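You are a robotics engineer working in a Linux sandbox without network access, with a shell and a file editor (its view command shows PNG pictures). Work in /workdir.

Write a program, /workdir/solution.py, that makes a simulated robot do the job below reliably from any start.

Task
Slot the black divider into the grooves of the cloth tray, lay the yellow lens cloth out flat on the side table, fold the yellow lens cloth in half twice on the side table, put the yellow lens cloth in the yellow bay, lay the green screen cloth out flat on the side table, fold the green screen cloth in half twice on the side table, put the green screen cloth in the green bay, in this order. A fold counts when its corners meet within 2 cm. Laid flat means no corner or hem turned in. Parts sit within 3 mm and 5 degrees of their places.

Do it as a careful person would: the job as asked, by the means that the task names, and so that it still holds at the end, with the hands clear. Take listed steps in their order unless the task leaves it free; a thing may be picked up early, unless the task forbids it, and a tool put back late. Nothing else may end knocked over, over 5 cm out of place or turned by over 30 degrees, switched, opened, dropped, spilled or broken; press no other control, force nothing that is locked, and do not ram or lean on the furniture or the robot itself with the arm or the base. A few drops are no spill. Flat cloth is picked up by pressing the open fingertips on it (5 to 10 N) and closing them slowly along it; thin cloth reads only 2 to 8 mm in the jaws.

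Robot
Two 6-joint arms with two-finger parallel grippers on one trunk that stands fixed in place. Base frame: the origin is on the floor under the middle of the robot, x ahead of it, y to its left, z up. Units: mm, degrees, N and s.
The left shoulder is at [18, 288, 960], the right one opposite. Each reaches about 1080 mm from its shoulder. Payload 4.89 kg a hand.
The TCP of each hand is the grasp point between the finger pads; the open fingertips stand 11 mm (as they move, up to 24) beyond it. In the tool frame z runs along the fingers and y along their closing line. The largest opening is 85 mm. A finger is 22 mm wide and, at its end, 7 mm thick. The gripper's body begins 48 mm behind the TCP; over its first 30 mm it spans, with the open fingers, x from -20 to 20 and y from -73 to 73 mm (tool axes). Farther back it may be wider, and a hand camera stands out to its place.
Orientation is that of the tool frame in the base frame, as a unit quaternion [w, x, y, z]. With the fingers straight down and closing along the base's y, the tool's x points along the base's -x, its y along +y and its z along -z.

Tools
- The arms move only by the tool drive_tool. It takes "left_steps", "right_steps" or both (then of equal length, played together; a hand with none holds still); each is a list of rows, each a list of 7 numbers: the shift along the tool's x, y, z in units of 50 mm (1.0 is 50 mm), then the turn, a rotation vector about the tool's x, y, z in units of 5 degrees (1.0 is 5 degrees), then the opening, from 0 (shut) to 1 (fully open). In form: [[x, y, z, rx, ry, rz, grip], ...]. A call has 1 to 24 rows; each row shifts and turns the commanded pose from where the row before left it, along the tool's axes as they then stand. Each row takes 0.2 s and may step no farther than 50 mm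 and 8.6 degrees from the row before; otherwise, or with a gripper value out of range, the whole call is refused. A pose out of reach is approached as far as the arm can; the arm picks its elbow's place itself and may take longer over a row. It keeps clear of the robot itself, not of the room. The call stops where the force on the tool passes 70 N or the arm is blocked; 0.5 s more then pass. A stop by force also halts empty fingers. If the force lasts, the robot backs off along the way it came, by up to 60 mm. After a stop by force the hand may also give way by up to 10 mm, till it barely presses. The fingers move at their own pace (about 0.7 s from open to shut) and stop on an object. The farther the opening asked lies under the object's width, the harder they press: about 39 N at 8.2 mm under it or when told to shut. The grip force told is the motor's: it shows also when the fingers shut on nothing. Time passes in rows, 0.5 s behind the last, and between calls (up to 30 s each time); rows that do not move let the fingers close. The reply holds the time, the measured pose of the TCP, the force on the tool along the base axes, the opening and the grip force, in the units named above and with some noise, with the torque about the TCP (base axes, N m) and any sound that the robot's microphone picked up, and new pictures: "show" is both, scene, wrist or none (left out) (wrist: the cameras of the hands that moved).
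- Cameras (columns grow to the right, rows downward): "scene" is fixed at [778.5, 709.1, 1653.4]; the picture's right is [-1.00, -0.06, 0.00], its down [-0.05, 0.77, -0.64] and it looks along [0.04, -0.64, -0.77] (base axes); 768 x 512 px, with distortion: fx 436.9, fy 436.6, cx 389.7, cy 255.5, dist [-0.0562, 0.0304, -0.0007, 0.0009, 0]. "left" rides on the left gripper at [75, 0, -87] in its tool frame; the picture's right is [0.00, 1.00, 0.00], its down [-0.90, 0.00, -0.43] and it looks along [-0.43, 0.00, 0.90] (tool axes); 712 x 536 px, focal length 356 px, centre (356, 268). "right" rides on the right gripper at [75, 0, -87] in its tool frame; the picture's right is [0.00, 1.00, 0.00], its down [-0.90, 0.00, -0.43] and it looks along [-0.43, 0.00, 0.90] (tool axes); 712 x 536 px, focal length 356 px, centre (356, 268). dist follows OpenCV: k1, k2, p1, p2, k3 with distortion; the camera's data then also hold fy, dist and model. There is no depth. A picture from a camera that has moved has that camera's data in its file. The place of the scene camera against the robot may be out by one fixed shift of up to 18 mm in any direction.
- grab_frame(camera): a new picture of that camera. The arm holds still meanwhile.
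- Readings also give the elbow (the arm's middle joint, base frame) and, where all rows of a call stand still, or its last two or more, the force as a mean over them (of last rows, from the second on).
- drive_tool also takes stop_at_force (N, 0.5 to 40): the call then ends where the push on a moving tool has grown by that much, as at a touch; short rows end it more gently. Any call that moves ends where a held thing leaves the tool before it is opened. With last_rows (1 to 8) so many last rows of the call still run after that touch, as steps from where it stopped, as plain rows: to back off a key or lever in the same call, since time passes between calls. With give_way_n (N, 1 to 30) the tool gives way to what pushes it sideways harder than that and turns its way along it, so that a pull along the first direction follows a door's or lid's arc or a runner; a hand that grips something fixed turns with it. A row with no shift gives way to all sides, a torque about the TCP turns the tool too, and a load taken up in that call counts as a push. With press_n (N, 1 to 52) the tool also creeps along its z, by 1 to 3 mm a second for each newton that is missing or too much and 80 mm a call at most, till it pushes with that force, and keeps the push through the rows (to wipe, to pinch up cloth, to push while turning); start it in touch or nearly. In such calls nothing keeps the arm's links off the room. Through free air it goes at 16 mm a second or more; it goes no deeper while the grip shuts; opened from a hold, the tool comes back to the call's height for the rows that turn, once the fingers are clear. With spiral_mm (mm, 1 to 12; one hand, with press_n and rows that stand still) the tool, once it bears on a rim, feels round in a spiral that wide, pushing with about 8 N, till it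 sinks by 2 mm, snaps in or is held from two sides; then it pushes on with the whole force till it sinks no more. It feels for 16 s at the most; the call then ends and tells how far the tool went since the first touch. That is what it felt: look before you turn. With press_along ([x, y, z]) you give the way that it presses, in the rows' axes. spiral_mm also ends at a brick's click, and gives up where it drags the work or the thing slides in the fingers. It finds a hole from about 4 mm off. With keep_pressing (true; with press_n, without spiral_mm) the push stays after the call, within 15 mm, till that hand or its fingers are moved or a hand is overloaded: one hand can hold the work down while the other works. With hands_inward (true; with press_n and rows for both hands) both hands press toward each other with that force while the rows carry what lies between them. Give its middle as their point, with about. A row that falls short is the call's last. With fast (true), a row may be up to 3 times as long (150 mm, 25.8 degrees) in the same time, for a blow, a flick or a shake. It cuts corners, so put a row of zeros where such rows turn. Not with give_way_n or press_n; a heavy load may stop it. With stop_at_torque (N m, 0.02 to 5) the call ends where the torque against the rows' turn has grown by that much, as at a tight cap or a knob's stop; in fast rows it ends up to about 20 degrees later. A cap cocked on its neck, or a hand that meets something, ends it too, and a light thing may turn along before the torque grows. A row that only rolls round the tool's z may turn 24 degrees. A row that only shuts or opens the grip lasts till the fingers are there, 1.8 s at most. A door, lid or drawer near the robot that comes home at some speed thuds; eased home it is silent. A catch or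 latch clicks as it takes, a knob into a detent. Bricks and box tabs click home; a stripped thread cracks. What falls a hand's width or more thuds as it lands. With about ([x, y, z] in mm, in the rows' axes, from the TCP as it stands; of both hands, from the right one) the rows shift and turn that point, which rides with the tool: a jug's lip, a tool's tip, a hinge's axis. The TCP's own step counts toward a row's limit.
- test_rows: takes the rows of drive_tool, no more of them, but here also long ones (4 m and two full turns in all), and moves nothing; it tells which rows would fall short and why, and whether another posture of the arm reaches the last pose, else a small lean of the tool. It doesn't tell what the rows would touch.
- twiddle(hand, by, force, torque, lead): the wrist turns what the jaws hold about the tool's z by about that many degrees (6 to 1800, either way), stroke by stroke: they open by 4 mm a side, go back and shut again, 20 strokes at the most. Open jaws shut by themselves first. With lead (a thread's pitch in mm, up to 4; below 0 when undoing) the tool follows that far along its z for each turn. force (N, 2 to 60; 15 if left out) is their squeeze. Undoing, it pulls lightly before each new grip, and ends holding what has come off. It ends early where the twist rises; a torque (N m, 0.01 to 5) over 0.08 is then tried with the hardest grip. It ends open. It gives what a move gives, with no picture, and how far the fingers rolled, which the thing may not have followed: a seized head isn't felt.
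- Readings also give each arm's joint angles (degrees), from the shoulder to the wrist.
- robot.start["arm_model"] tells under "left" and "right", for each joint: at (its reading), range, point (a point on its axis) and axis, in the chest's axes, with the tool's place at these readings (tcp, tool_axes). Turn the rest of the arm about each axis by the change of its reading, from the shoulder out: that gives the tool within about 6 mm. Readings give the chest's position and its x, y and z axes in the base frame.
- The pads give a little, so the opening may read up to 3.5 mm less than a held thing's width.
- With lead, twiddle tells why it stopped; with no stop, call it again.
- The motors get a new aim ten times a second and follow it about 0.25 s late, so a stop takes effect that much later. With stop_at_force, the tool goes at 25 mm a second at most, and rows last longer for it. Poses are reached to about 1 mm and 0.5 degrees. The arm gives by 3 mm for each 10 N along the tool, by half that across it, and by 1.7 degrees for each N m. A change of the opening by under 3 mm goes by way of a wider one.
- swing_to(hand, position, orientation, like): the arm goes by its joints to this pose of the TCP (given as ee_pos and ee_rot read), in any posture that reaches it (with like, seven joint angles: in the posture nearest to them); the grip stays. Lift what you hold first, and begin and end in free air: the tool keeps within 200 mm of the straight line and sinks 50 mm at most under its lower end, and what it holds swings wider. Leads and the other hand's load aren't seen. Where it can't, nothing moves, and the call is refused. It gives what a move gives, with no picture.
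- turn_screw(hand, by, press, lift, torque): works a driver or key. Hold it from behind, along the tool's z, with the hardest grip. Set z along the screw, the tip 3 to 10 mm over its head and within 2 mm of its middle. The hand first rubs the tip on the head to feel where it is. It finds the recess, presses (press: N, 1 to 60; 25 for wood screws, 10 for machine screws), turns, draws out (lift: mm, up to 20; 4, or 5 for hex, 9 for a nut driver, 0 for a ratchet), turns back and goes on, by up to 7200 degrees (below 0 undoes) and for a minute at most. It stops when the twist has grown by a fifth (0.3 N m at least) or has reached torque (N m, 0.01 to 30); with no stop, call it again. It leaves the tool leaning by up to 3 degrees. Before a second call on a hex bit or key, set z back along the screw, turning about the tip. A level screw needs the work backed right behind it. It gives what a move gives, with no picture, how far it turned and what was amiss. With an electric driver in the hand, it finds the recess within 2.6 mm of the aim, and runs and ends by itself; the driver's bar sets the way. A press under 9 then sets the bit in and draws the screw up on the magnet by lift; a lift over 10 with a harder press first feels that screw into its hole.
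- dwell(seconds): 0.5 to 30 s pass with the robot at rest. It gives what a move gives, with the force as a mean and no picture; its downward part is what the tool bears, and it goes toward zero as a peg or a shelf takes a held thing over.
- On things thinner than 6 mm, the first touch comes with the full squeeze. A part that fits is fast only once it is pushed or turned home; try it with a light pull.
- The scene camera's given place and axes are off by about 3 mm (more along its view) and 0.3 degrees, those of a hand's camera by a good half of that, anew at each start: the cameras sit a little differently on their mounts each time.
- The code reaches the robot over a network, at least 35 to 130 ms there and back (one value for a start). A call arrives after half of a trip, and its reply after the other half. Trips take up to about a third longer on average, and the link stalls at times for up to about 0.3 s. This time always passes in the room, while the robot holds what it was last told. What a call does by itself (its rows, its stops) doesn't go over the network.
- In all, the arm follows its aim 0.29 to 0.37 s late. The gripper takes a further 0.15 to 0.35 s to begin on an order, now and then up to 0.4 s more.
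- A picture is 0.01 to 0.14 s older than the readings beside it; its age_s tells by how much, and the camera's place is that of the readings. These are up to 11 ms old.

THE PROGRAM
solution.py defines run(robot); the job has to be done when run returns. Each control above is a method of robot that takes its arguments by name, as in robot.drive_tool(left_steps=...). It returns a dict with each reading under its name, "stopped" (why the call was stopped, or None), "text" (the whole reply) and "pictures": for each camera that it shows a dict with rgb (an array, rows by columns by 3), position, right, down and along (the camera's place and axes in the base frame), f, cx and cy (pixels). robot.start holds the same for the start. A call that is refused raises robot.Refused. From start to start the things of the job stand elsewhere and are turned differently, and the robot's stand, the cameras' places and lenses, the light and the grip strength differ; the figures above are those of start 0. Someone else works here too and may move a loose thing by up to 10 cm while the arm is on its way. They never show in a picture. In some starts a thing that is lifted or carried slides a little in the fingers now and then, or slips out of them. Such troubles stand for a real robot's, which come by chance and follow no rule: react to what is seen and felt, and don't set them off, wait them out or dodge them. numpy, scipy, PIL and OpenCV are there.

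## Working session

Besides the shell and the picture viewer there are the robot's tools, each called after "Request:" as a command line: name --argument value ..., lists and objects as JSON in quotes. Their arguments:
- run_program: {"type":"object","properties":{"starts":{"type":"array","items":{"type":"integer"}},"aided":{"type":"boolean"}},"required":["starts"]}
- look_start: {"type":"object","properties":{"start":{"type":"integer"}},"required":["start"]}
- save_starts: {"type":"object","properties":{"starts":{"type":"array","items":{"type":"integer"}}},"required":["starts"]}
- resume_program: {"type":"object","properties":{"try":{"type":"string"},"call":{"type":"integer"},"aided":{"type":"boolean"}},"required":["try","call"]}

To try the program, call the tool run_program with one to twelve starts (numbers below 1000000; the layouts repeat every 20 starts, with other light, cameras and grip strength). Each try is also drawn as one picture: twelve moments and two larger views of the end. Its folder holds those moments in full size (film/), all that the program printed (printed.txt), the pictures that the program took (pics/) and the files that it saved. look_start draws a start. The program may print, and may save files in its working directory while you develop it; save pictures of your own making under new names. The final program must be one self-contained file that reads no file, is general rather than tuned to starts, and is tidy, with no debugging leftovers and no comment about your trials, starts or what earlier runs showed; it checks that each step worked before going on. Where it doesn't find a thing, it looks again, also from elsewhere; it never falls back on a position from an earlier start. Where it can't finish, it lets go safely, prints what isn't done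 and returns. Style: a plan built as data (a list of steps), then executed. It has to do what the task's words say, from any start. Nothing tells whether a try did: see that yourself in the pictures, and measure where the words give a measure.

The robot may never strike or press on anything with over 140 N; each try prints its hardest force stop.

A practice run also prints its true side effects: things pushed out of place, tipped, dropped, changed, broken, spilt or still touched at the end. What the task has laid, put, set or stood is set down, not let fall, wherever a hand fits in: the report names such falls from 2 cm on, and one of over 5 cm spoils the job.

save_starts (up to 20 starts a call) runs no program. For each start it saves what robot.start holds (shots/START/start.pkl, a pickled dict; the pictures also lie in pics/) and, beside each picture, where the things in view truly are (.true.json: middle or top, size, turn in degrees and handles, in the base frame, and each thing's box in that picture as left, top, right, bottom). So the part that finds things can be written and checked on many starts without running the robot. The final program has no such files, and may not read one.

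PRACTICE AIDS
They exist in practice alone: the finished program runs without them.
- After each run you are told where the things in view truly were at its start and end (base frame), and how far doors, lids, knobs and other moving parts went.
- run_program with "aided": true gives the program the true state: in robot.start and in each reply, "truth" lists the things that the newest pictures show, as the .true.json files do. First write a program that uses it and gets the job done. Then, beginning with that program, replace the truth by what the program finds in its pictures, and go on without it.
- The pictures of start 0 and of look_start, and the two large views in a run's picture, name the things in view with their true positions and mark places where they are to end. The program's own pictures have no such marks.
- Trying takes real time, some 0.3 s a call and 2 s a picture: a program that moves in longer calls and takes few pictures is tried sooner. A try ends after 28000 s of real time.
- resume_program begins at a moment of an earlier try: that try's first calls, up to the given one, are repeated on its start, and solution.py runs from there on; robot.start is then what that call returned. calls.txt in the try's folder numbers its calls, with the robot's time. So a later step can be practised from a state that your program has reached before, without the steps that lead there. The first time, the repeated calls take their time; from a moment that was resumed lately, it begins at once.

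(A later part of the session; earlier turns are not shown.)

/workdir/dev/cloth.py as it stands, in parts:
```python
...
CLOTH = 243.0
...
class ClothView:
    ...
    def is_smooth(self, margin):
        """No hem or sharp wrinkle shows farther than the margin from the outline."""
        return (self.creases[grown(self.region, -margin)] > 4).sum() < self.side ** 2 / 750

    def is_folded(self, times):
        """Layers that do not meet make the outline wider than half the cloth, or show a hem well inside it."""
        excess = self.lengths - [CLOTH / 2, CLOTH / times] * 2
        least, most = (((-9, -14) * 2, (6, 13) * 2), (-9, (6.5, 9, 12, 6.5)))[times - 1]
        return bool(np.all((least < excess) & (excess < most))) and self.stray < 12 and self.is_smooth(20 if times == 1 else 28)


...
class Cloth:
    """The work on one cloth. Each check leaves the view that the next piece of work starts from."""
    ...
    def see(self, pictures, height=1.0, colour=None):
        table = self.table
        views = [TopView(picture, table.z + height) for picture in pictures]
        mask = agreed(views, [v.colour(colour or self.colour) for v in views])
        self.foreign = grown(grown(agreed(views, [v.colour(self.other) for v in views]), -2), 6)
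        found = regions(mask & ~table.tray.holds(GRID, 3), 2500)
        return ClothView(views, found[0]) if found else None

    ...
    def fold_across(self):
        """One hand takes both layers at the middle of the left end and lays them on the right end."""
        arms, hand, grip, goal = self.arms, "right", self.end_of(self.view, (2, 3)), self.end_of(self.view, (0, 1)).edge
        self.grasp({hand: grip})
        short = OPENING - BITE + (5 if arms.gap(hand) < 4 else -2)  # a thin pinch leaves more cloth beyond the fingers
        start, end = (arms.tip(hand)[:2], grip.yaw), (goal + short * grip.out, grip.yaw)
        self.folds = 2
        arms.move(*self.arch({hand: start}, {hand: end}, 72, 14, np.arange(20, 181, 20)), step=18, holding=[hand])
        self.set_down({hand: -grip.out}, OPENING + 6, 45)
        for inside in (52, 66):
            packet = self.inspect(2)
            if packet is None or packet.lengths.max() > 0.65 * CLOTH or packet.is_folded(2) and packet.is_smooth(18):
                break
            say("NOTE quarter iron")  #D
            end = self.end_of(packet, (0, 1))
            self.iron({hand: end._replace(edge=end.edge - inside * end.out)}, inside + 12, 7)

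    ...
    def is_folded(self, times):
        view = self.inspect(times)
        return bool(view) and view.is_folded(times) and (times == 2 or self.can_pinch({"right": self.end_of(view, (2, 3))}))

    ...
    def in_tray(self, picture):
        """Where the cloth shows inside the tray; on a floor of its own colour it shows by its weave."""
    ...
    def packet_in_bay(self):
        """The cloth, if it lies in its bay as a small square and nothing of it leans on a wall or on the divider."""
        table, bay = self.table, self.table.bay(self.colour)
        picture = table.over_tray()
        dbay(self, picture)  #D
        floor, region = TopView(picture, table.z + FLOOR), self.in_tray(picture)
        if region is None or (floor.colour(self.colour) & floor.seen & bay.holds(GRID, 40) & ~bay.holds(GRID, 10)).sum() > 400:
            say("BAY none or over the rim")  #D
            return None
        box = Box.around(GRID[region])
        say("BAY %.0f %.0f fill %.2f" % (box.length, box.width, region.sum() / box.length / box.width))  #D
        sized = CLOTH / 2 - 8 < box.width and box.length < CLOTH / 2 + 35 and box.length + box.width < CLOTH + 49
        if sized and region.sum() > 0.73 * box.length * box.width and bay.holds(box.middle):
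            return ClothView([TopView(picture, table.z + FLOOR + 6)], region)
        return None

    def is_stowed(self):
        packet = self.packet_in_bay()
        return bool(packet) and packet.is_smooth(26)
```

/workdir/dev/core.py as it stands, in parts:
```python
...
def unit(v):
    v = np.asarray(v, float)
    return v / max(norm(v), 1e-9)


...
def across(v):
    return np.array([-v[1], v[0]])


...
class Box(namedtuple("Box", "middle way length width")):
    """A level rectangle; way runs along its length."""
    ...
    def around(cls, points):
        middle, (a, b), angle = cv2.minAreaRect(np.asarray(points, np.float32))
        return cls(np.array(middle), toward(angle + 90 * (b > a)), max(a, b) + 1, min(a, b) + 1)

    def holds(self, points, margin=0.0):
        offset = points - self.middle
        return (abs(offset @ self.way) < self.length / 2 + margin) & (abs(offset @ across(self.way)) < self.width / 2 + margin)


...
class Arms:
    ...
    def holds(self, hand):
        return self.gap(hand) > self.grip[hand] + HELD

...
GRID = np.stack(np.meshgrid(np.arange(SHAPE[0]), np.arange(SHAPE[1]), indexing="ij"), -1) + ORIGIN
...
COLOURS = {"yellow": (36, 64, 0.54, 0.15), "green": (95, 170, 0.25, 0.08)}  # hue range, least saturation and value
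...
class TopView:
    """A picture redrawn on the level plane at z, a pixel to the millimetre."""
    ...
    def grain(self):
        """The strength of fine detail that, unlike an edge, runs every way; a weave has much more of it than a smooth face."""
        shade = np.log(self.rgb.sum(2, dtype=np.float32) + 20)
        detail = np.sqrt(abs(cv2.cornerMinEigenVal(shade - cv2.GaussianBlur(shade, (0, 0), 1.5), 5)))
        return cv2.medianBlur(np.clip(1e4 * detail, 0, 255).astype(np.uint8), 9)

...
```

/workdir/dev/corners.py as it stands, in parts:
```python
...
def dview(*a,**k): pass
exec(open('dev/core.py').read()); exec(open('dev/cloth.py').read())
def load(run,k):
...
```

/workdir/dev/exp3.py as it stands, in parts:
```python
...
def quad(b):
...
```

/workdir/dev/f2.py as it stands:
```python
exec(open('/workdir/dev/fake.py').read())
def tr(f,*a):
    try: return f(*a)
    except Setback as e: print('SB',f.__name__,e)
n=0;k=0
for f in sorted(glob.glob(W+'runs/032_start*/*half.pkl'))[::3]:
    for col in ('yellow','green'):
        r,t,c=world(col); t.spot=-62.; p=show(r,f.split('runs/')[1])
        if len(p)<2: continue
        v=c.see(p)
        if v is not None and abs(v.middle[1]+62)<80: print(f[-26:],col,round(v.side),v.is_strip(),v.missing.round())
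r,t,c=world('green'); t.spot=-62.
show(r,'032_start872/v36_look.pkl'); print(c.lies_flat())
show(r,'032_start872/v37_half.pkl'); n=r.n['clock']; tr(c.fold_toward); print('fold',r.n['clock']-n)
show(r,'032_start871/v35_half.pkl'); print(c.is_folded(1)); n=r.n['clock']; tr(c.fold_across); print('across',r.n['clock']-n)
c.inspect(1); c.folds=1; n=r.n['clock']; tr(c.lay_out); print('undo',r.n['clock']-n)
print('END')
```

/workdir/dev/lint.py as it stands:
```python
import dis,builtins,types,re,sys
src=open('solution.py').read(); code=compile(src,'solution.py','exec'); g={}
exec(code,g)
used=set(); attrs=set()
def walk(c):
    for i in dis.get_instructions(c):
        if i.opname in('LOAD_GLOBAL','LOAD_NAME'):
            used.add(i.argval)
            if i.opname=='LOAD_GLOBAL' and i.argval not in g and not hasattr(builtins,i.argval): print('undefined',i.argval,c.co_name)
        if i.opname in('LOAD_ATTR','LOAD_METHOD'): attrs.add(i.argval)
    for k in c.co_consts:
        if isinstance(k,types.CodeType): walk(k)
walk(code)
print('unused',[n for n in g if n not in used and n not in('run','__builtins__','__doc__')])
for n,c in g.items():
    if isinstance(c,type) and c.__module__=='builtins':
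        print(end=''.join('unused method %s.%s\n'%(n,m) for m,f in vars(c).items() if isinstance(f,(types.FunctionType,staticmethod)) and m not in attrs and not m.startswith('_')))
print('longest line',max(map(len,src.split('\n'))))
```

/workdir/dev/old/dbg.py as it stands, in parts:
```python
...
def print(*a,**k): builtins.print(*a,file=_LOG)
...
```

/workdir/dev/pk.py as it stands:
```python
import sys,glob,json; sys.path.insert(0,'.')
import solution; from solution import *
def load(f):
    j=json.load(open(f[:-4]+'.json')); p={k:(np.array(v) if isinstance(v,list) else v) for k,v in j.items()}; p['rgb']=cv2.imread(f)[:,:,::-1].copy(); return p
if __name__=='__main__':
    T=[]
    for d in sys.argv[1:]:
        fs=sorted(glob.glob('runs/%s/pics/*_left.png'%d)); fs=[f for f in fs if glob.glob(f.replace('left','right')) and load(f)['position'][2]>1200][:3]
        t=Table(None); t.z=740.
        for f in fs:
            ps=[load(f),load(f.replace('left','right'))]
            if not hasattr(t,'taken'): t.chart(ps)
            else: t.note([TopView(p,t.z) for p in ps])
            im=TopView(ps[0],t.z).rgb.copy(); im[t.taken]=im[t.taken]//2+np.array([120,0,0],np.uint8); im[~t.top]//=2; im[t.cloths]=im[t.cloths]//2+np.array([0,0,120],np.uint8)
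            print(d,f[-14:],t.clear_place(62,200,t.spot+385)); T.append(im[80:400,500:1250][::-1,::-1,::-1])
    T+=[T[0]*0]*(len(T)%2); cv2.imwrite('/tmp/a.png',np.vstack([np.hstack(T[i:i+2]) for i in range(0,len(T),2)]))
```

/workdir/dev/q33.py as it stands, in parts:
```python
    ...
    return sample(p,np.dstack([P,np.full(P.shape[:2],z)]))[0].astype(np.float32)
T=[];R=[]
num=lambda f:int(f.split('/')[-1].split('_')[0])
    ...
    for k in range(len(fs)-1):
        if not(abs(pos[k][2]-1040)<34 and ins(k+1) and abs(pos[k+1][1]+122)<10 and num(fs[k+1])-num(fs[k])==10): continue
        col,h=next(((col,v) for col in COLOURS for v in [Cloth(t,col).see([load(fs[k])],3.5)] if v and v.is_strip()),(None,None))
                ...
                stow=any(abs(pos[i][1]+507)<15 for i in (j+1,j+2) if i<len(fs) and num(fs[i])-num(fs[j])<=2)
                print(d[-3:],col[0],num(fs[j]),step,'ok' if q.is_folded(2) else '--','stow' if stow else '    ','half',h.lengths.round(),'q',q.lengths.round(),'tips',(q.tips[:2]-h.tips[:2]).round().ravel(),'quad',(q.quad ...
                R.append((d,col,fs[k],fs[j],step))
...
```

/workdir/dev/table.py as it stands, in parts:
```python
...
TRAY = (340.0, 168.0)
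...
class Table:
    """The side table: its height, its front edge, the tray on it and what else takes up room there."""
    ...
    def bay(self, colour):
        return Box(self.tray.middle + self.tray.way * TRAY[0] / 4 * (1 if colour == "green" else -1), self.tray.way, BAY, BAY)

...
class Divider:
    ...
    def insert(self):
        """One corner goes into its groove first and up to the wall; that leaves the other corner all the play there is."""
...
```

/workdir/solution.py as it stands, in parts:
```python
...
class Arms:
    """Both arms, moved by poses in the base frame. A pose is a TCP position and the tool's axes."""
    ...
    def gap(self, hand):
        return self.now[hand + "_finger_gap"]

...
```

View /tmp/q0.png

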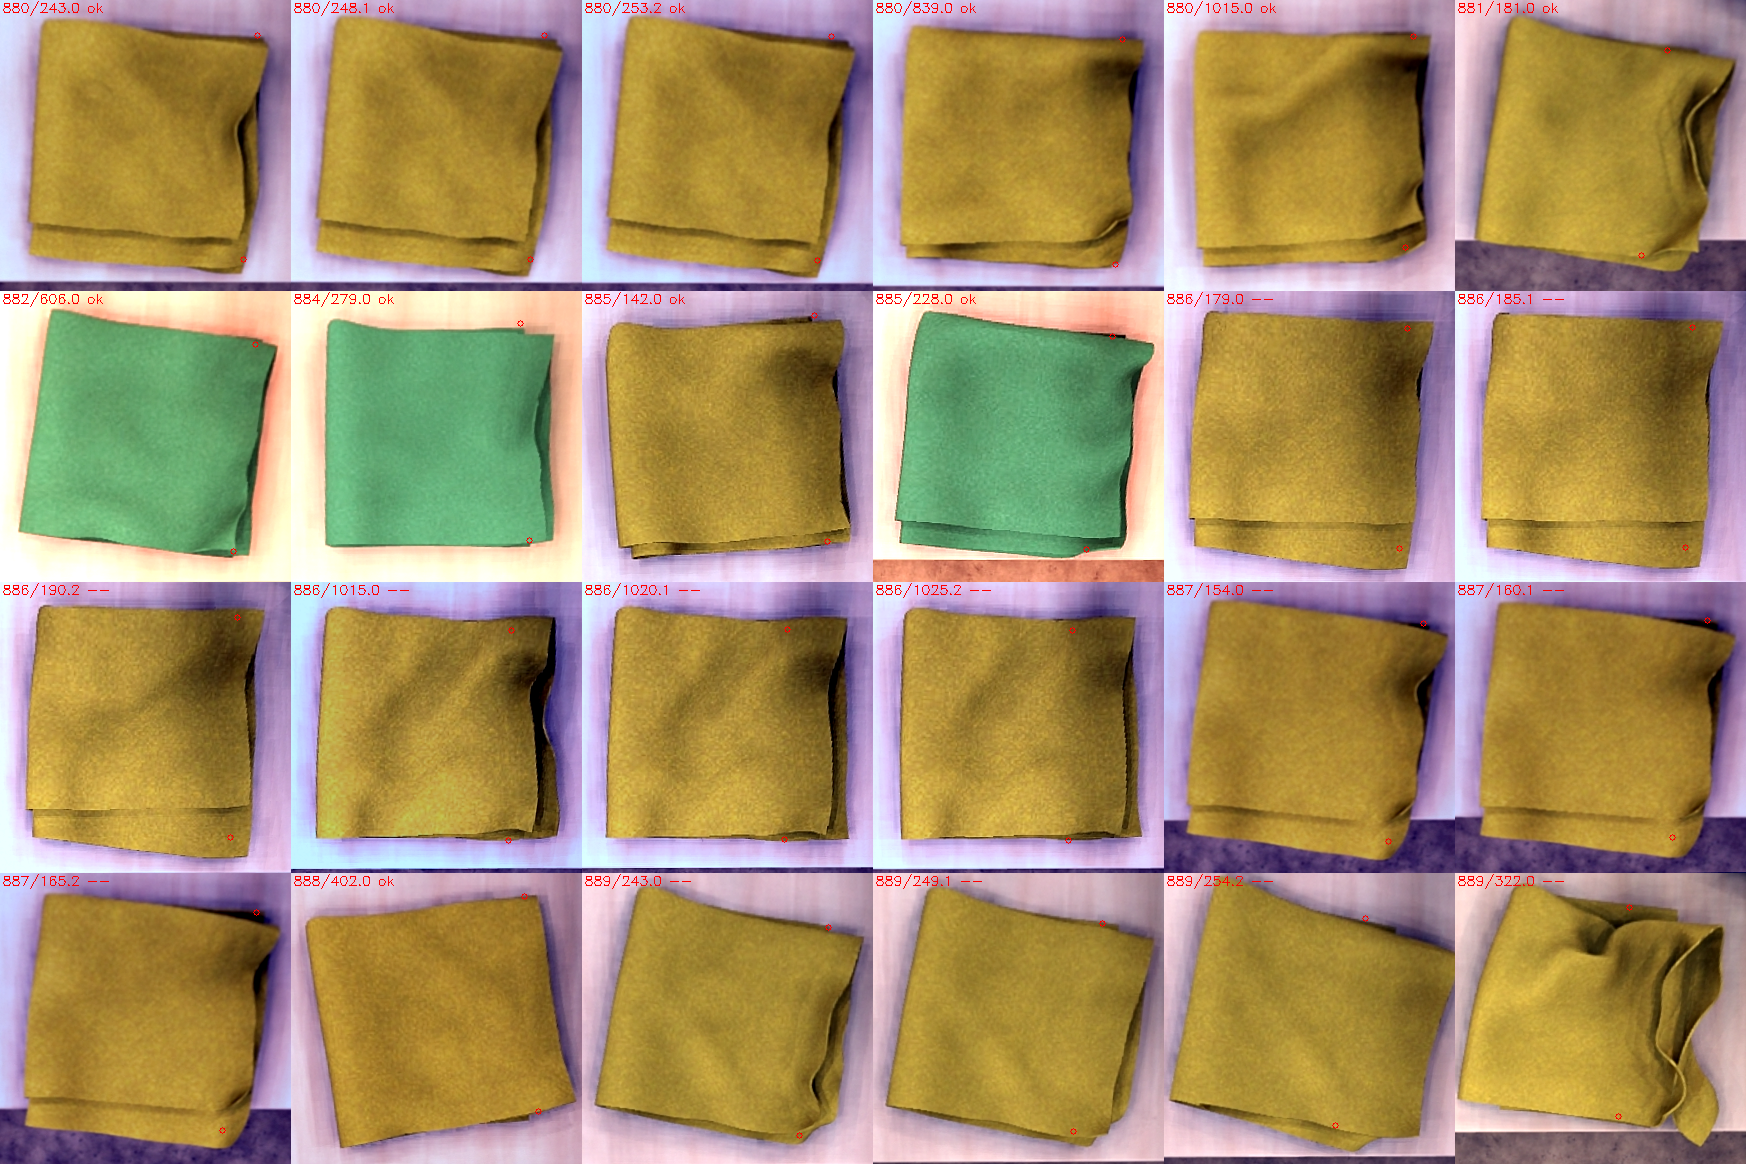

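View /tmp/q1.png

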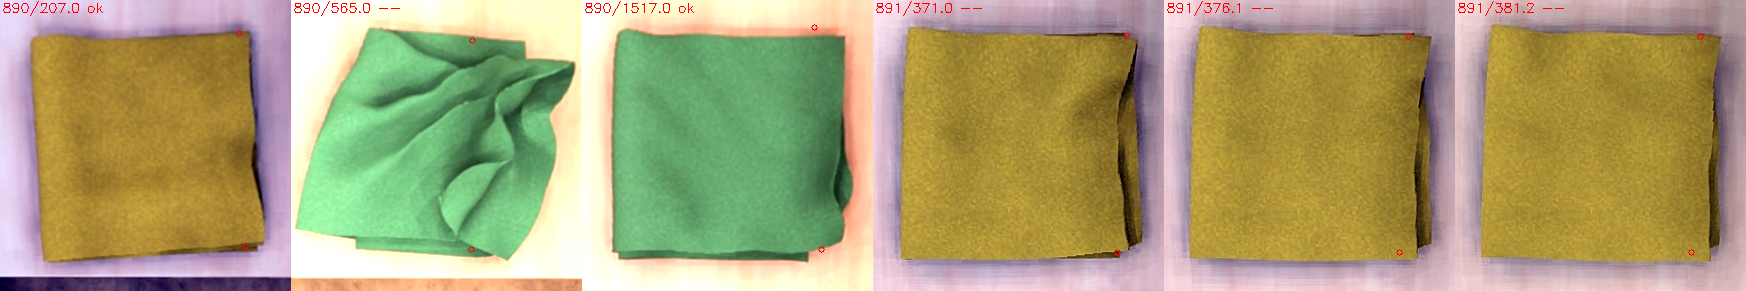

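```bash
cd /workdir; sed -i 's/num(fs\[k+1\])-num(fs\[k\])==10/8<num(fs[k+1])-num(fs[k])<14/' dev/q33.py; python - <<'E'
s=open('/workdir/dev/q33.py').read()
s=s.replace("'quad',(q.quad[:2]-h.quad[:2]).round().ravel()","'reach',reach(q),'hreach',reach(h)")
s=s.replace("T=[];R=[]","""def reach(q):
    w=unit(q.quad[2]-q.quad[3]); a=(q.border-q.quad[3])@w/q.lengths[2]; d=-(q.border-q.quad[3])@across(w)
    return [int(round(np.ptp(d[m]))) for m in (a<0.3,abs(a-.5)<.2,a>0.7)]
T=[];R=[]""")
open('/workdir/dev/q33.py','w').write(s)
E
python dev/q33.py 033 | sed 's/\. / /g; s/\.\]/]/g'
```

```text
880 y 243 0 ok      half [126 248 123 245] q [127 121 131 122] tips [-6  2 -3 -3] reach [124, 125, 125] hreach [248, 248, 257] sm 0 1 4
880 y 248 1 ok      half [126 248 123 245] q [128 123 130 123] tips [-6  2 -6 -7] reach [124, 125, 125] hreach [248, 248, 257] sm 0 1 5
880 y 253 2 ok      half [126 248 123 245] q [128 123 130 123] tips [ -6   1  -5 -10] reach [124, 125, 126] hreach [248, 248, 257] sm 0 1 5
880 y 421 0 --      half [120 247 120 246] q [128 127 126 129] tips [ -6  -1 -10 -12] reach [129, 131, 130] hreach [247, 249, 249] sm 1 1 8
880 y 426 1 --      half [120 247 120 246] q [129 130 125 128] tips [ -8  -7 -12 -23] reach [128, 131, 131] hreach [247, 249, 249] sm 1 1 9
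880 y 432 2 --      half [120 247 120 246] q [129 130 125 128] tips [ -8 -10 -12 -25] reach [129, 131, 131] hreach [247, 249, 249] sm 1 1 9
880 y 580 0 --      half [124 251 118 251] q [120 121 134 176] tips [  1 -22  -1 -12] reach [84, 163, 151] hreach [252, 251, 257] sm 0 0 14
880 y 839 0 ok stow half [126 249 125 250] q [125 126 125 123] tips [ 2 -1 -0 -7] reach [127, 126, 130] hreach [251, 249, 260] sm 1 1 4
880 y 1015 0 ok stow half [125 251 127 245] q [122 126 129 123] tips [-0 -5  0 -5] reach [126, 126, 130] hreach [249, 249, 261] sm 1 1 4
880 y 1202 0 --      half [118 248 121 248] q [120 126 123 129] tips [  5 -10   1 -14] reach [130, 129, 129] hreach [251, 249, 249] sm 1 1 6
880 y 1358 0 ok stow half [120 250 123 250] q [127 124 119 126] tips [-7  6 -5 -8] reach [126, 126, 126] hreach [253, 251, 254] sm 1 1 7
880 y 1506 0 --      half [119 252 125 247] q [120 131 125 126] tips [ -8 -37 -12 -48] reach [129, 130, 133] hreach [250, 251, 254] sm 0 1 4
880 y 1511 1 --      half [119 252 125 247] q [122 130 124 129] tips [ -9 -42  -9 -50] reach [130, 131, 132] hreach [250, 251, 254] sm 1 1 3
880 y 1516 2 --      half [119 252 125 247] q [121 132 124 129] tips [ -9 -45  -8 -52] reach [131, 132, 133] hreach [250, 251, 254] sm 1 1 3
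880 y 1646 0 ok stow half [122 250 119 244] q [118 127 125 122] tips [ 2 -2 -6 -9] reach [125, 126, 127] hreach [250, 249, 253] sm 1 1 3
880 g 1798 0 --      half [119 245 119 245] q [122 116 121 129] tips [ 13 -12   4  -3] reach [129, 125, 122] hreach [247, 246, 248] sm 0 0 9
880 g 1804 1 --      half [119 245 119 245] q [125 119 120 129] tips [ 11 -25   8 -19] reach [128, 125, 123] hreach [247, 246, 248] sm 1 1 8
880 g 1809 2 ok stow half [119 245 119 245] q [123 124 122 125] tips [  9 -38   8 -37] reach [128, 127, 127] hreach [247, 246, 248] sm 1 1 7
881 y 181 0 ok      half [118 243 122 246] q [121 122 120 121] tips [ -6 -22  -5 -33] reach [123, 123, 126] hreach [248, 247, 251] sm 0 1 5
881 g 272 0 --      half [120 245 115 241] q [125 118 137 126] tips [-6 -5 -1 -1] reach [124, 124, 121] hreach [244, 245, 250] sm 1 1 9
881 g 278 1 --      half [120 245 115 241] q [127 119 138 123] tips [-8 -6 -2 -6] reach [123, 124, 121] hreach [244, 245, 250] sm 0 0 10
881 g 283 2 --      half [120 245 115 241] q [119 127 138 123] tips [ -3  -6 -17 -17] reach [125, 125, 128] hreach [244, 245, 250] sm 0 1 13
881 g 418 0 ok stow half [123 237 116 243] q [122 118 120 124] tips [-0 -1 -1 -5] reach [124, 123, 121] hreach [244, 242, 244] sm 1 1 3
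882 y 148 0 ok stow half [119 244 123 250] q [118 128 123 126] tips [ -5  -8  -5 -20] reach [128, 128, 130] hreach [253, 248, 255] sm 1 1 4
882 g 320 0 --      half [117 246 125 246] q [149 105 112 197] tips [  9 -72   0 -31] reach [121, 166, 158] hreach [248, 247, 254] sm 0 0 27
882 g 383 0 --      half [119 241 117 242] q [116 120 124 124] tips [ 2  3 -2  3] reach [125, 123, 122] hreach [251, 242, 251] sm 0 0 5
882 g 388 1 --      half [119 241 117 242] q [116 127 125 115] tips [  6 -34  -4 -13] reach [119, 128, 130] hreach [251, 242, 251] sm 0 0 6
882 g 394 2 --      half [119 241 117 242] q [117 126 125 113] tips [  5 -33   4 -16] reach [118, 124, 127] hreach [251, 242, 251] sm 0 0 6
882 g 606 0 ok stow half [117 246 120 242] q [118 121 119 123] tips [-1 -5 -2 -7] reach [125, 123, 124] hreach [244, 245, 247] sm 1 1 2
883 y 155 0 --      half [123 254 122 246] q [121 124 128 129] tips [  7 -18  -8  -6] reach [129, 128, 128] hreach [250, 252, 255] sm 0 0 9
883 y 160 1 ok stow half [123 254 122 246] q [123 127 128 127] tips [  2 -26   3 -23] reach [129, 129, 131] hreach [250, 252, 255] sm 1 1 3
883 y 460 0 ok stow half [124 248 118 248] q [121 129 124 119] tips [  4  -2  -7 -14] reach [125, 127, 128] hreach [251, 248, 251] sm 1 1 5
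883 g 655 0 ok stow half [120 244 123 252] q [122 119 120 126] tips [-0 -2 -0 -5] reach [126, 125, 122] hreach [255, 254, 253] sm 1 1 5
884 y 135 0 ok stow half [123 251 122 235] q [123 123 121 121] tips [  1 -12   2 -10] reach [122, 123, 126] hreach [241, 248, 257] sm 1 1 4
884 g 279 0 ok stow half [116 245 120 241] q [117 120 117 123] tips [  1 -10  -7 -14] reach [124, 122, 123] hreach [244, 244, 250] sm 1 1 5
885 y 142 0 ok stow half [125 252 122 249] q [124 126 122 126] tips [  1 -11  -4 -10] reach [127, 127, 131] hreach [253, 252, 260] sm 1 1 5
885 g 228 0 ok stow half [125 247 125 247] q [121 123 127 124] tips [  1 -15  -3 -14] reach [126, 125, 131] hreach [249, 248, 258] sm 1 1 7
886 y 179 0 --      half [123 248 121 238] q [137 121 127 123] tips [-10  -2   3  -9] reach [124, 124, 125] hreach [244, 249, 257] sm 0 1 5
886 y 185 1 --      half [123 248 121 238] q [137 121 126 123] tips [-10  -5   3 -10] reach [123, 124, 126] hreach [244, 249, 257] sm 0 1 5
886 y 190 2 --      half [123 248 121 238] q [138 120 125 124] tips [ -9  -8   4 -10] reach [124, 124, 123] hreach [244, 249, 257] sm 0 1 5
886 y 857 0 --      half [122 247 124 249] q [124 124 123 133] tips [ 14 -15   1 -10] reach [134, 131, 130] hreach [252, 249, 258] sm 1 1 11
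886 y 862 1 --      half [122 247 124 249] q [124 124 122 132] tips [ 10 -24   0 -22] reach [133, 130, 129] hreach [252, 249, 258] sm 1 1 10
886 y 1015 0 --      half [117 247 122 245] q [116 122 123 133] tips [  4 -25   3 -23] reach [133, 130, 127] hreach [247, 247, 253] sm 1 1 5
886 y 1020 1 --      half [117 247 122 245] q [118 126 123 131] tips [  1 -32   2 -32] reach [131, 131, 127] hreach [247, 247, 253] sm 1 1 3
886 y 1025 2 --      half [117 247 122 245] q [118 125 123 131] tips [  3 -37   4 -33] reach [132, 130, 126] hreach [247, 247, 253] sm 1 1 3
886 y 1259 0 ok stow half [124 248 124 244] q [124 125 123 125] tips [-3 -3 -0 -3] reach [126, 126, 126] hreach [247, 247, 257] sm 1 1 3
886 y 1582 0 ok stow half [118 247 124 247] q [127 123 120 122] tips [-7  3 -4 -1] reach [124, 124, 125] hreach [251, 249, 254] sm 1 1 6
886 g 1881 0 --      half [124 255 121 242] q [122 127 125 128] tips [  4 -17   1 -13] reach [129, 128, 134] hreach [249, 252, 260] sm 0 1 6
886 g 1886 1 ok      half [124 255 121 242] q [123 127 124 128] tips [  4 -26   2 -21] reach [130, 129, 134] hreach [249, 252, 260] sm 1 1 6
886 g 1891 2 --      half [124 255 121 242] q [121 127 125 128] tips [  4 -26   2 -22] reach [130, 128, 134] hreach [249, 252, 260] sm 1 1 6
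886 g 1948 0 ok stow half [120 248 122 249] q [122 125 121 125] tips [ -3  -3  -6 -12] reach [126, 125, 128] hreach [251, 249, 256] sm 1 1 4
887 y 154 0 --      half [126 250 125 246] q [130 127 129 122] tips [-8 -1 -6 -8] reach [125, 126, 131] hreach [251, 250, 259] sm 1 1 5
887 y 160 1 --      half [126 250 125 246] q [130 128 128 122] tips [ -7  -8  -8 -10] reach [126, 127, 131] hreach [251, 250, 259] sm 1 1 5
887 y 165 2 --      half [126 250 125 246] q [130 128 128 123] tips [-7 -6 -8 -8] reach [125, 128, 131] hreach [251, 250, 259] sm 1 1 4
887 y 478 0 ok stow half [124 248 123 252] q [124 127 122 124] tips [ -6 -11  -3 -17] reach [127, 127, 130] hreach [253, 252, 258] sm 1 1 4
887 g 582 0 ok stow half [118 245 119 250] q [117 123 123 120] tips [-5 -4 -4 -9] reach [125, 123, 124] hreach [252, 250, 250] sm 1 1 4
888 y 402 0 ok stow half [121 252 120 247] q [119 128 123 127] tips [  5 -15  -1  -5] reach [130, 128, 129] hreach [251, 250, 255] sm 1 1 3
888 g 492 0 ok stow half [119 247 123 242] q [117 119 123 125] tips [  2 -18  -3 -20] reach [125, 123, 123] hreach [247, 247, 252] sm 1 1 4
889 y 243 0 --      half [118 246 123 246] q [119 123 119 131] tips [  1  -5  -5 -16] reach [130, 130, 126] hreach [249, 246, 255] sm 1 1 10
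889 y 249 1 --      half [118 246 123 246] q [120 126 120 131] tips [ -1 -17  -9 -26] reach [130, 130, 127] hreach [249, 246, 255] sm 1 1 9
889 y 254 2 --      half [118 246 123 246] q [120 139 123 132] tips [ -6 -36 -20 -50] reach [137, 138, 141] hreach [249, 246, 255] sm 1 1 12
889 y 322 0 --      half [120 244 123 248] q [116 120 121 140] tips [ -8 -49 -10 -49] reach [142, 142, 127] hreach [250, 247, 252] sm 0 0 12
889 y 663 0 ok stow half [119 247 122 245] q [123 123 118 123] tips [ -6  -9  -6 -14] reach [124, 124, 124] hreach [249, 247, 254] sm 1 1 6
889 g 745 0 --      half [119 250 119 242] q [117 132 129 133] tips [-10 -35  -9 -39] reach [134, 133, 133] hreach [248, 248, 252] sm 0 0 3
889 g 751 1 --      half [119 250 119 242] q [119 135 126 134] tips [-14 -32 -12 -46] reach [135, 137, 135] hreach [248, 248, 252] sm 1 1 2
889 g 756 2 --      half [119 250 119 242] q [120 134 126 134] tips [-16 -39 -14 -53] reach [136, 137, 135] hreach [248, 248, 252] sm 1 1 3
889 g 1020 0 --      half [119 250 118 244] q [123 120 120 128] tips [  9 -15   4  -5] reach [131, 126, 124] hreach [249, 248, 252] sm 1 1 7
889 g 1604 0 ok      half [116 247 122 246] q [124 124 120 125] tips [-11 -12  -9 -15] reach [127, 125, 130] hreach [249, 248, 252] sm 0 1 5
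889 g 1609 1 ok stow half [116 247 122 246] q [124 127 120 125] tips [-12 -22 -11 -27] reach [127, 127, 129] hreach [249, 248, 252] sm 1 1 5
890 y 207 0 ok stow half [120 247 120 241] q [117 118 121 121] tips [ 2 -8 -1 -4] reach [122, 120, 120] hreach [246, 244, 255] sm 1 1 3
890 y 429 0 ok stow half [120 243 119 246] q [118 121 123 124] tips [-0 -6 -0 -7] reach [125, 124, 124] hreach [249, 244, 246] sm 1 1 2
890 g 565 0 --      half [120 244 121 244] q [120 116 118 132] tips [ -1 -22 -13 -52] reach [122, 127, 123] hreach [248, 245, 249] sm 0 0 8
890 g 643 0 --      half [124 244 117 238] q [121 119 135 180] tips [  6 -15   4 -12] reach [85, 159, 155] hreach [243, 242, 250] sm 0 0 9
890 g 1517 0 ok stow half [124 241 115 244] q [120 124 121 126] tips [  5  -8  -7 -14] reach [129, 129, 125] hreach [246, 244, 247] sm 1 1 7
891 y 371 0 --      half [123 247 121 256] q [120 123 123 132] tips [  5 -11  -2  -1] reach [132, 130, 127] hreach [256, 253, 252] sm 1 1 6
891 y 376 1 --      half [123 247 121 256] q [122 124 124 133] tips [-1 -9 -0 -8] reach [132, 130, 128] hreach [256, 253, 252] sm 1 1 6
891 y 381 2 --      half [123 247 121 256] q [123 123 123 130] tips [-3 -9 -0 -6] reach [130, 129, 126] hreach [256, 253, 252] sm 1 1 5
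891 y 565 0 --      half [125 251 125 245] q [124 121 125 126] tips [  1 -16  -2 -38] reach [126, 126, 127] hreach [249, 250, 258] sm 0 0 6
891 y 570 1 --      half [125 251 125 245] q [124 124 124 128] tips [  4 -26  -1 -43] reach [129, 130, 127] hreach [249, 250, 258] sm 1 1 5
891 y 576 2 ok stow half [125 251 125 245] q [124 124 124 128] tips [  4 -31  -1 -48] reach [129, 130, 127] hreach [249, 250, 258] sm 1 1 5
891 g 859 0 --      half [121 247 122 248] q [119 123 128 125] tips [-1 -2 -3  4] reach [125, 125, 125] hreach [250, 248, 258] sm 0 0 7
891 g 864 1 ok stow half [121 247 122 248] q [121 125 128 122] tips [ -3 -15  -8 -23] reach [124, 125, 127] hreach [250, 248, 258] sm 1 1 3
82
```

View /tmp/v_half0.png

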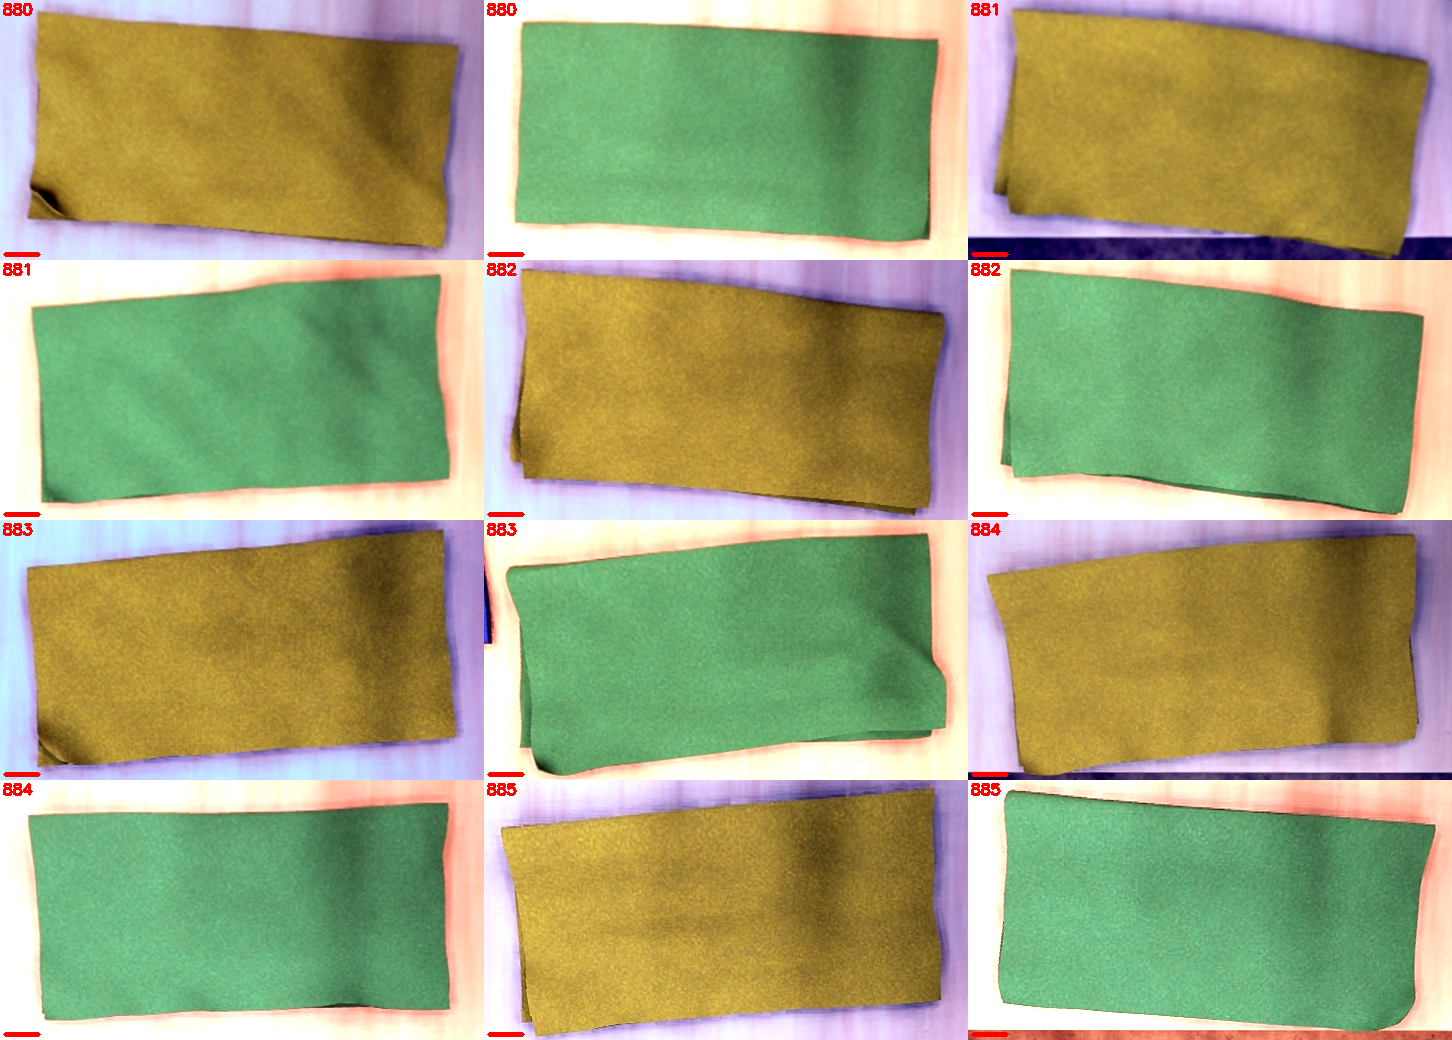

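View /tmp/v_half1.png

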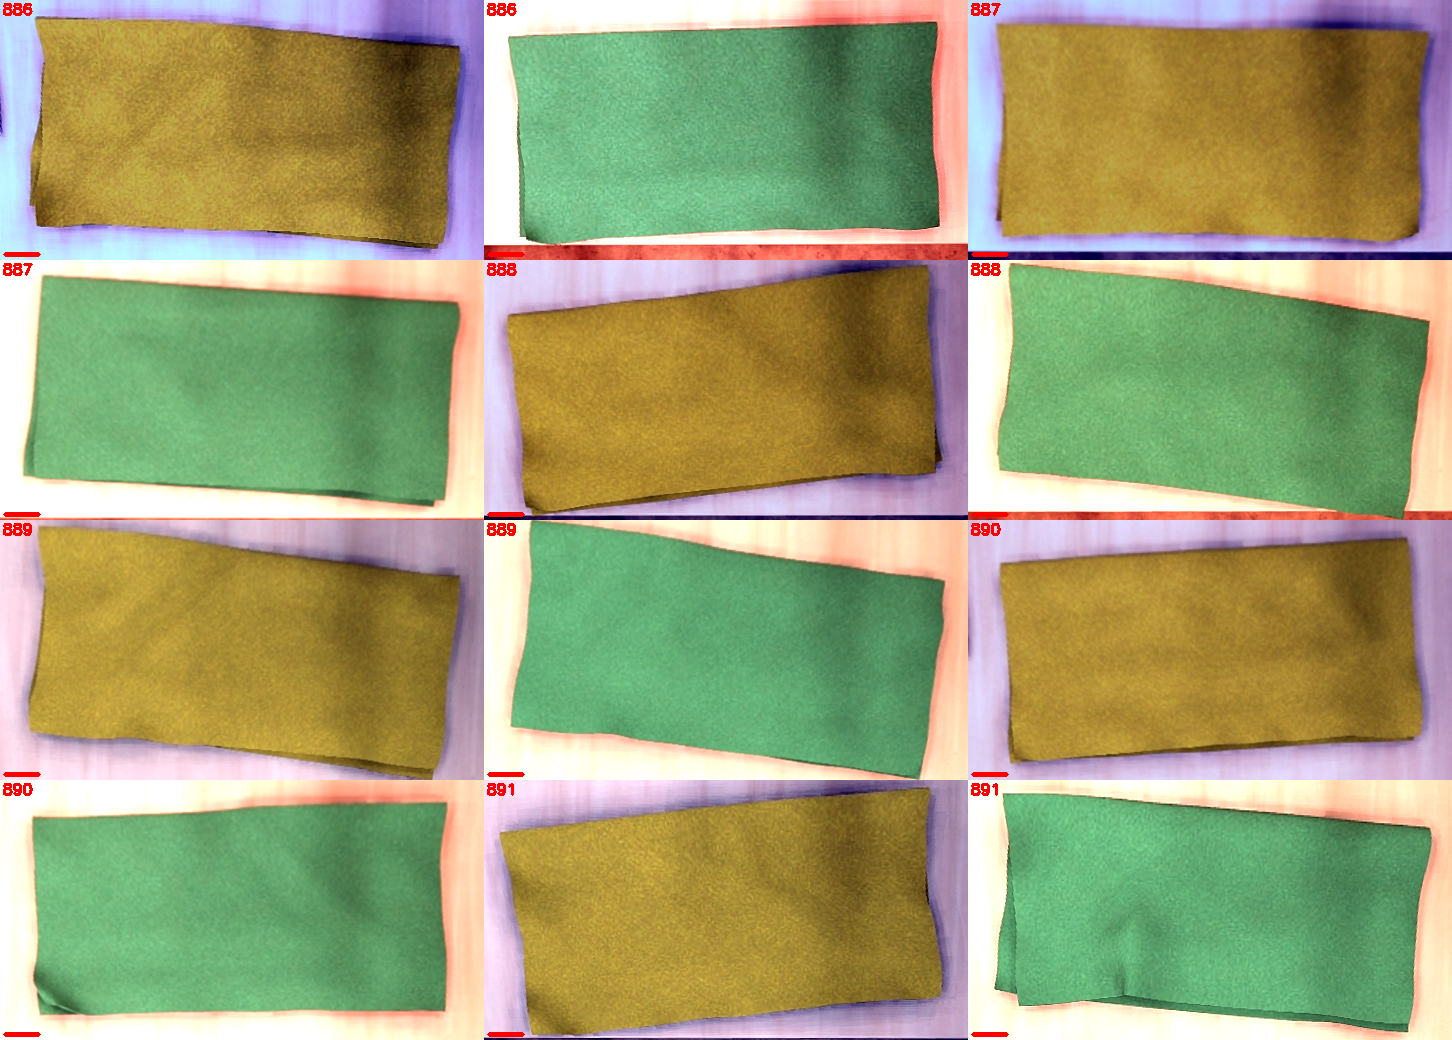

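```bash
cd /workdir; cat > dev/b33.py <<'E'
import sys,glob,os,pickle; sys.path.insert(0,'/workdir/dev'); os.chdir('/workdir')
from pk import *
solution.dbay=solution.say=lambda *a,**k:None
batch=sys.argv[1]
num=lambda f:int(f.split('/')[-1].split('_')[0])
H=[]
for d in sorted(glob.glob('runs/%s_*'%batch)):
    fs=sorted(glob.glob(d+'/pics/*_right.png'),key=num)
    pos=[np.array(json.load(open(f[:-4]+'.json'))['position']) for f in fs]
    t=Table(None); t.z=740.; t.edge=610.; t.tray=Box(np.array([820.,-458]),np.array([1.,0]),*TRAY)
    istray=lambda k:abs(pos[k][0]-819)<15 and abs(pos[k][1]+507)<15 and abs(pos[k][2]-1015)<10
    hangs=[num(f) for f in glob.glob(d+'/pics/*_left.png') if (lambda p:abs(p[1]-220)<60 and abs(p[2]-1082)<6 and p[0]>640)(json.load(open(f[:-4]+'.json'))['position'])]
    for n in sorted(hangs):
        before=max(k for k in range(len(fs)) if istray(k) and num(fs[k])<n); k=min((k for k in range(len(fs)) if num(fs[k])>n),default=None)
        if k is None or n-num(fs[before])>40: continue
        col=next((col for col in COLOURS for v in [Cloth(t,col).see([load(fs[before-1])],7)] if v and v.middle[0]<740 and abs(v.middle[1]+125)<70),None)
        if not col: continue
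        c=Cloth(t,col); c.bare=np.median(TopView(load(fs[before]),744).grain()[t.bay(col).holds(GRID,-20)]); last=0
        while k<len(fs) and istray(k):
            if num(fs[k])-last>2:
                p=load(fs[k]); t.over_tray=lambda:p; r=c.in_tray(p); b=Box.around(GRID[r]) if r is not None else None
                print(d[-3:],col[0],num(fs[k]),b and (round(b.length),round(b.width),round(b.length+b.width),round(r.sum()/b.length/b.width,2)),c.is_stowed())
            last=num(fs[k]); k+=1
    for k in range(len(fs)):
        if abs(pos[k][2]-901)<8:
            j=next((j for j in range(k,min(k+6,len(fs))) if abs(pos[j][2]-1010)<4),None)
            if j is None: continue
            v=max((v for col in COLOURS for v in [Cloth(t,col).see([load(fs[j])],3.5)] if v and abs(v.middle[1]+62)<100),key=lambda v:v.side,default=None)
            if v is None: continue
            H.append(v.lengths)
            if not v.is_folded(1): print('   half rejected',d[-3:],num(fs[j]),v.lengths.round(),v.missing.round(),round(v.stray),v.is_smooth(20))
print(len(H),np.median(H,0))
E
python dev/b33.py 033; cat dev/build.py; grep -n "LIMIT" dev/*.py | head
```

```text
880 y 862 (150, 130, 280, np.float64(0.69)) False
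880 y 1052 (133, 120, 253, np.float64(0.92)) False
880 y 1057 (191, 124, 315, np.float64(0.64)) False
880 y 1376 (153, 149, 302, np.float64(0.82)) False
880 y 1664 (142, 124, 266, np.float64(0.83)) True
880 g 1826 (132, 127, 259, np.float64(0.89)) True
880 g 1831 (136, 132, 268, np.float64(0.84)) True
   half rejected 880 471 [125. 248. 104. 242.] [2. 4. 4. 3.] 10 False
   half rejected 880 571 [124. 251. 118. 251.] [4. 1. 4. 2.] 12 True
   half rejected 880 1712 [125. 245. 104. 248.] [5. 2. 0. 2.] 7 False
881 g 442 (136, 128, 264, np.float64(0.61)) False
881 g 448 (137, 127, 263, np.float64(0.79)) True
   half rejected 881 119 [121. 244. 134. 246.] [ 1.  2.  1. 15.] 11 True
882 y 169 (143, 143, 286, np.float64(0.81)) True
882 g 624 (146, 135, 281, np.float64(0.77)) True
   half rejected 882 228 [127. 237. 115. 256.] [18.  1.  4.  5.] 12 False
883 y 181 (159, 125, 284, np.float64(0.87)) False
883 y 479 (140, 138, 278, np.float64(0.85)) True
884 y 162 (139, 124, 263, np.float64(0.84)) True
884 g 298 (133, 131, 264, np.float64(0.88)) True
885 y 163 (144, 130, 274, np.float64(0.88)) True
885 g 268 (145, 130, 275, np.float64(0.87)) True
885 g 274 (149, 130, 279, np.float64(0.85)) True
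886 y 1282 (138, 128, 266, np.float64(0.87)) False
886 y 1287 (138, 129, 267, np.float64(0.87)) False
886 y 1600 (147, 145, 292, np.float64(0.88)) False
886 g 1966 (145, 132, 277, np.float64(0.84)) True
886 g 1971 (143, 131, 275, np.float64(0.84)) True
   half rejected 886 519 [118. 240. 110. 250.] [4. 4. 1. 4.] 9 False
   half rejected 886 624 [122. 250. 128. 238.] [0. 3. 2. 4.] 5 True
   half rejected 886 671 [128. 252. 130. 234.] [ 7.  4.  5. 18.] 15 False
   half rejected 886 753 [ 84. 243. 112. 241.] [ 9.  4.  3. 13.] 24 False
   half rejected 886 1120 [121. 246. 137. 236.] [5. 3. 0. 8.] 10 False
   half rejected 886 1534 [102. 246. 103. 252.] [12.  4.  1.  1.] 9 False
   half rejected 886 1700 [106. 254. 116. 232.] [16.  3.  3.  6.] 12 True
887 y 497 (140, 134, 274, np.float64(0.87)) True
887 g 601 (147, 130, 278, np.float64(0.85)) True
887 g 606 (149, 136, 285, np.float64(0.8)) True
   half rejected 887 342 [119. 254. 123. 237.] [15.  4.  3.  2.] 13 True
888 y 421 (146, 144, 290, np.float64(0.81)) True
888 g 516 (144, 128, 272, np.float64(0.84)) True
   half rejected 888 249 [108. 241. 104. 246.] [6. 3. 0. 4.] 11 False
889 y 682 (144, 138, 282, np.float64(0.85)) True
889 g 1627 (145, 131, 276, np.float64(0.85)) True
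889 g 1632 (155, 132, 287, np.float64(0.82)) True
   half rejected 889 125 [124. 243. 137. 248.] [ 4.  1.  1. 12.] 11 True
   half rejected 889 526 [131. 247. 131. 237.] [ 8.  4.  2. 15.] 11 True
   half rejected 889 1336 [235. 173. 141. 176.] [24. 29.  0. 16.] 53 False
890 y 448 (145, 143, 288, np.float64(0.87)) True
890 g 1535 (137, 122, 259, np.float64(0.86)) True
   half rejected 890 1289 [119. 239. 124. 240.] [3. 2. 4. 9.] 9 False
891 y 599 (142, 129, 271, np.float64(0.86)) False
891 y 605 (147, 135, 282, np.float64(0.84)) True
891 g 883 (136, 126, 262, np.float64(0.87)) True
   half rejected 891 209 [128. 250. 123. 246.] [ 2.  2.  1. 10.] 7 True
   half rejected 891 277 [127. 248. 104. 249.] [1. 2. 2. 1.] 4 False
   half rejected 891 434 [122. 246. 119. 244.] [2. 3. 4. 2.] 5 False
   half rejected 891 677 [118. 249. 131. 248.] [ 0.  7.  1. 21.] 19 True
   half rejected 891 736 [107. 247. 106. 252.] [8. 1. 0. 1.] 17 False
78 [120.67108983 246.89013761 121.80016395 245.77836614]
import sys,re
parts=['core','table','cloth','main']
src=''.join(open('dev/%s.py'%p).read() for p in parts)
if sys.argv[1]=='final':
    out=[];dedent=None
    for l in src.split('\n'):
        ind=len(l)-len(l.lstrip())
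        if l.endswith('#D'):
            if l.strip().startswith('try:'): dedent=ind
            elif l.strip().startswith('finally:'): dedent=None
            continue
        out.append(l[4:] if dedent is not None else l)
    src='\n'.join(out)
else:
    src+=open('dev/dbg.py').read()+''.join(open(f).read() for f in sys.argv[2:])
compile(src,'solution.py','exec'); open('solution.py','w').write(src); print(len(src.split('\n')),'lines')
dev/dbg.py:66:def dtime(deadline): return deadline<np.inf and time.time()-_T0>LIMIT
dev/dbg.py:67:SHOTS=True; LIMIT=3300
dev/exp5.py:17:    global OVERHANG,SCOOP,LIMIT
dev/exp5.py:18:    LIMIT=1700
dev/main.py:5:TIME_LIMIT = 6000.0  # seconds
dev/main.py:62:    left = carry_out(job, table, TIME_LIMIT)
dev/x13.py:2:IRONS=2; IRON_TILT=2.0; LIMIT=450
dev/x14.py:1:IRONS=2; IRON_TILT=2.0; LIMIT=1500
dev/x15.py:1:IRONS=0; IRON_TILT=2.0; LIMIT=3000; SHOTS=True
dev/x16.py:1:LIMIT=3600
```

```bash
cd /workdir; cp dev/cloth.py dev/old/cloth_033.py; python - <<'E'
def sub(f,*pairs):
    s=open(f).read()
    for a,b in pairs:
        assert s.count(a)==1,a
        s=s.replace(a,b)
    open(f,'w').write(s)
sub('dev/cloth.py',
 ("(5 if arms.gap(hand) < 4 else -2)","(15 if arms.gap(hand) < 4 else 8)"),
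 ('''        """Layers that do not meet make the outline wider than half the cloth, or show a hem well inside it."""''',
  '''        """Layers that do not meet widen the outline, or show a hem well inside it; the second crease takes up some length."""'''),
 ("(-9, (6.5, 9, 12, 6.5)))[times - 1]","((-9, -14) * 2, (6.5, 3, 10, 2.5)))[times - 1]"),
 ("CLOTH / 2 - 8 < box.width","CLOTH / 2 - 14 < box.width"),
 ("< CLOTH + 49","< CLOTH + 42"))
sub('dev/cloth.py',
 ("        least, most = (((-9, -14) * 2, (6, 13) * 2), ((-9, -14) * 2, (6.5, 3, 10, 2.5)))[times - 1]",
  "        least, most = (-9, -14) * 2, (6, 13) * 2 if times == 1 else (6.5, 3, 10, 2.5)"))
sub('dev/main.py',("6000.0","7500.0"))
E
python dev/build.py final; python dev/lint.py; diff dev/old/solution_033.py solution.py
cat > dev/cut.py <<'E'


import time as _t
_T0 = _t.time(); _drive = Arms.drive; _arch = Cloth.arch
def _d(self, *a, **k):
    if _t.time() - _T0 > CUT: raise RuntimeError("cut off by the test's wall-clock limit")
    return _drive(self, *a, **k)
def _a(self, starts, *a):
    if len(starts) == 1: print("fold 2 gap", round(self.arms.gap("right"), 1), round(self.arms.now["clock"]))
    return _arch(self, starts, *a)
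Arms.drive, Cloth.arch = _d, _a
E
cat dev/cut.py >> solution.py; echo "CUT = 2600" >> solution.py; python dev/f2.py | tail -6
```

```text
1524 lines
unused []
longest line 141
967c967
<         """Layers that do not meet make the outline wider than half the cloth, or show a hem well inside it."""
---
>         """Layers that do not meet widen the outline, or show a hem well inside it; the second crease takes up some length."""
969c969
<         least, most = (((-9, -14) * 2, (6, 13) * 2), (-9, (6.5, 9, 12, 6.5)))[times - 1]
---
>         least, most = (-9, -14) * 2, (6, 13) * 2 if times == 1 else (6.5, 3, 10, 2.5)
1338c1338
<         short = OPENING - BITE + (5 if arms.gap(hand) < 4 else -2)  # a thin pinch leaves more cloth beyond the fingers
---
>         short = OPENING - BITE + (15 if arms.gap(hand) < 4 else 8)  # a thin pinch leaves more cloth beyond the fingers
1455c1455
<         sized = CLOTH / 2 - 8 < box.width and box.length < CLOTH / 2 + 35 and box.length + box.width < CLOTH + 49
---
>         sized = CLOTH / 2 - 14 < box.width and box.length < CLOTH / 2 + 35 and box.length + box.width < CLOTH + 42
1467c1467
< TIME_LIMIT = 6000.0  # seconds
---
> TIME_LIMIT = 7500.0  # seconds
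fold 38.9
True
fold 2 gap 5.0 52
across 21.999999999999993
undo 33.999999999999986
END
```

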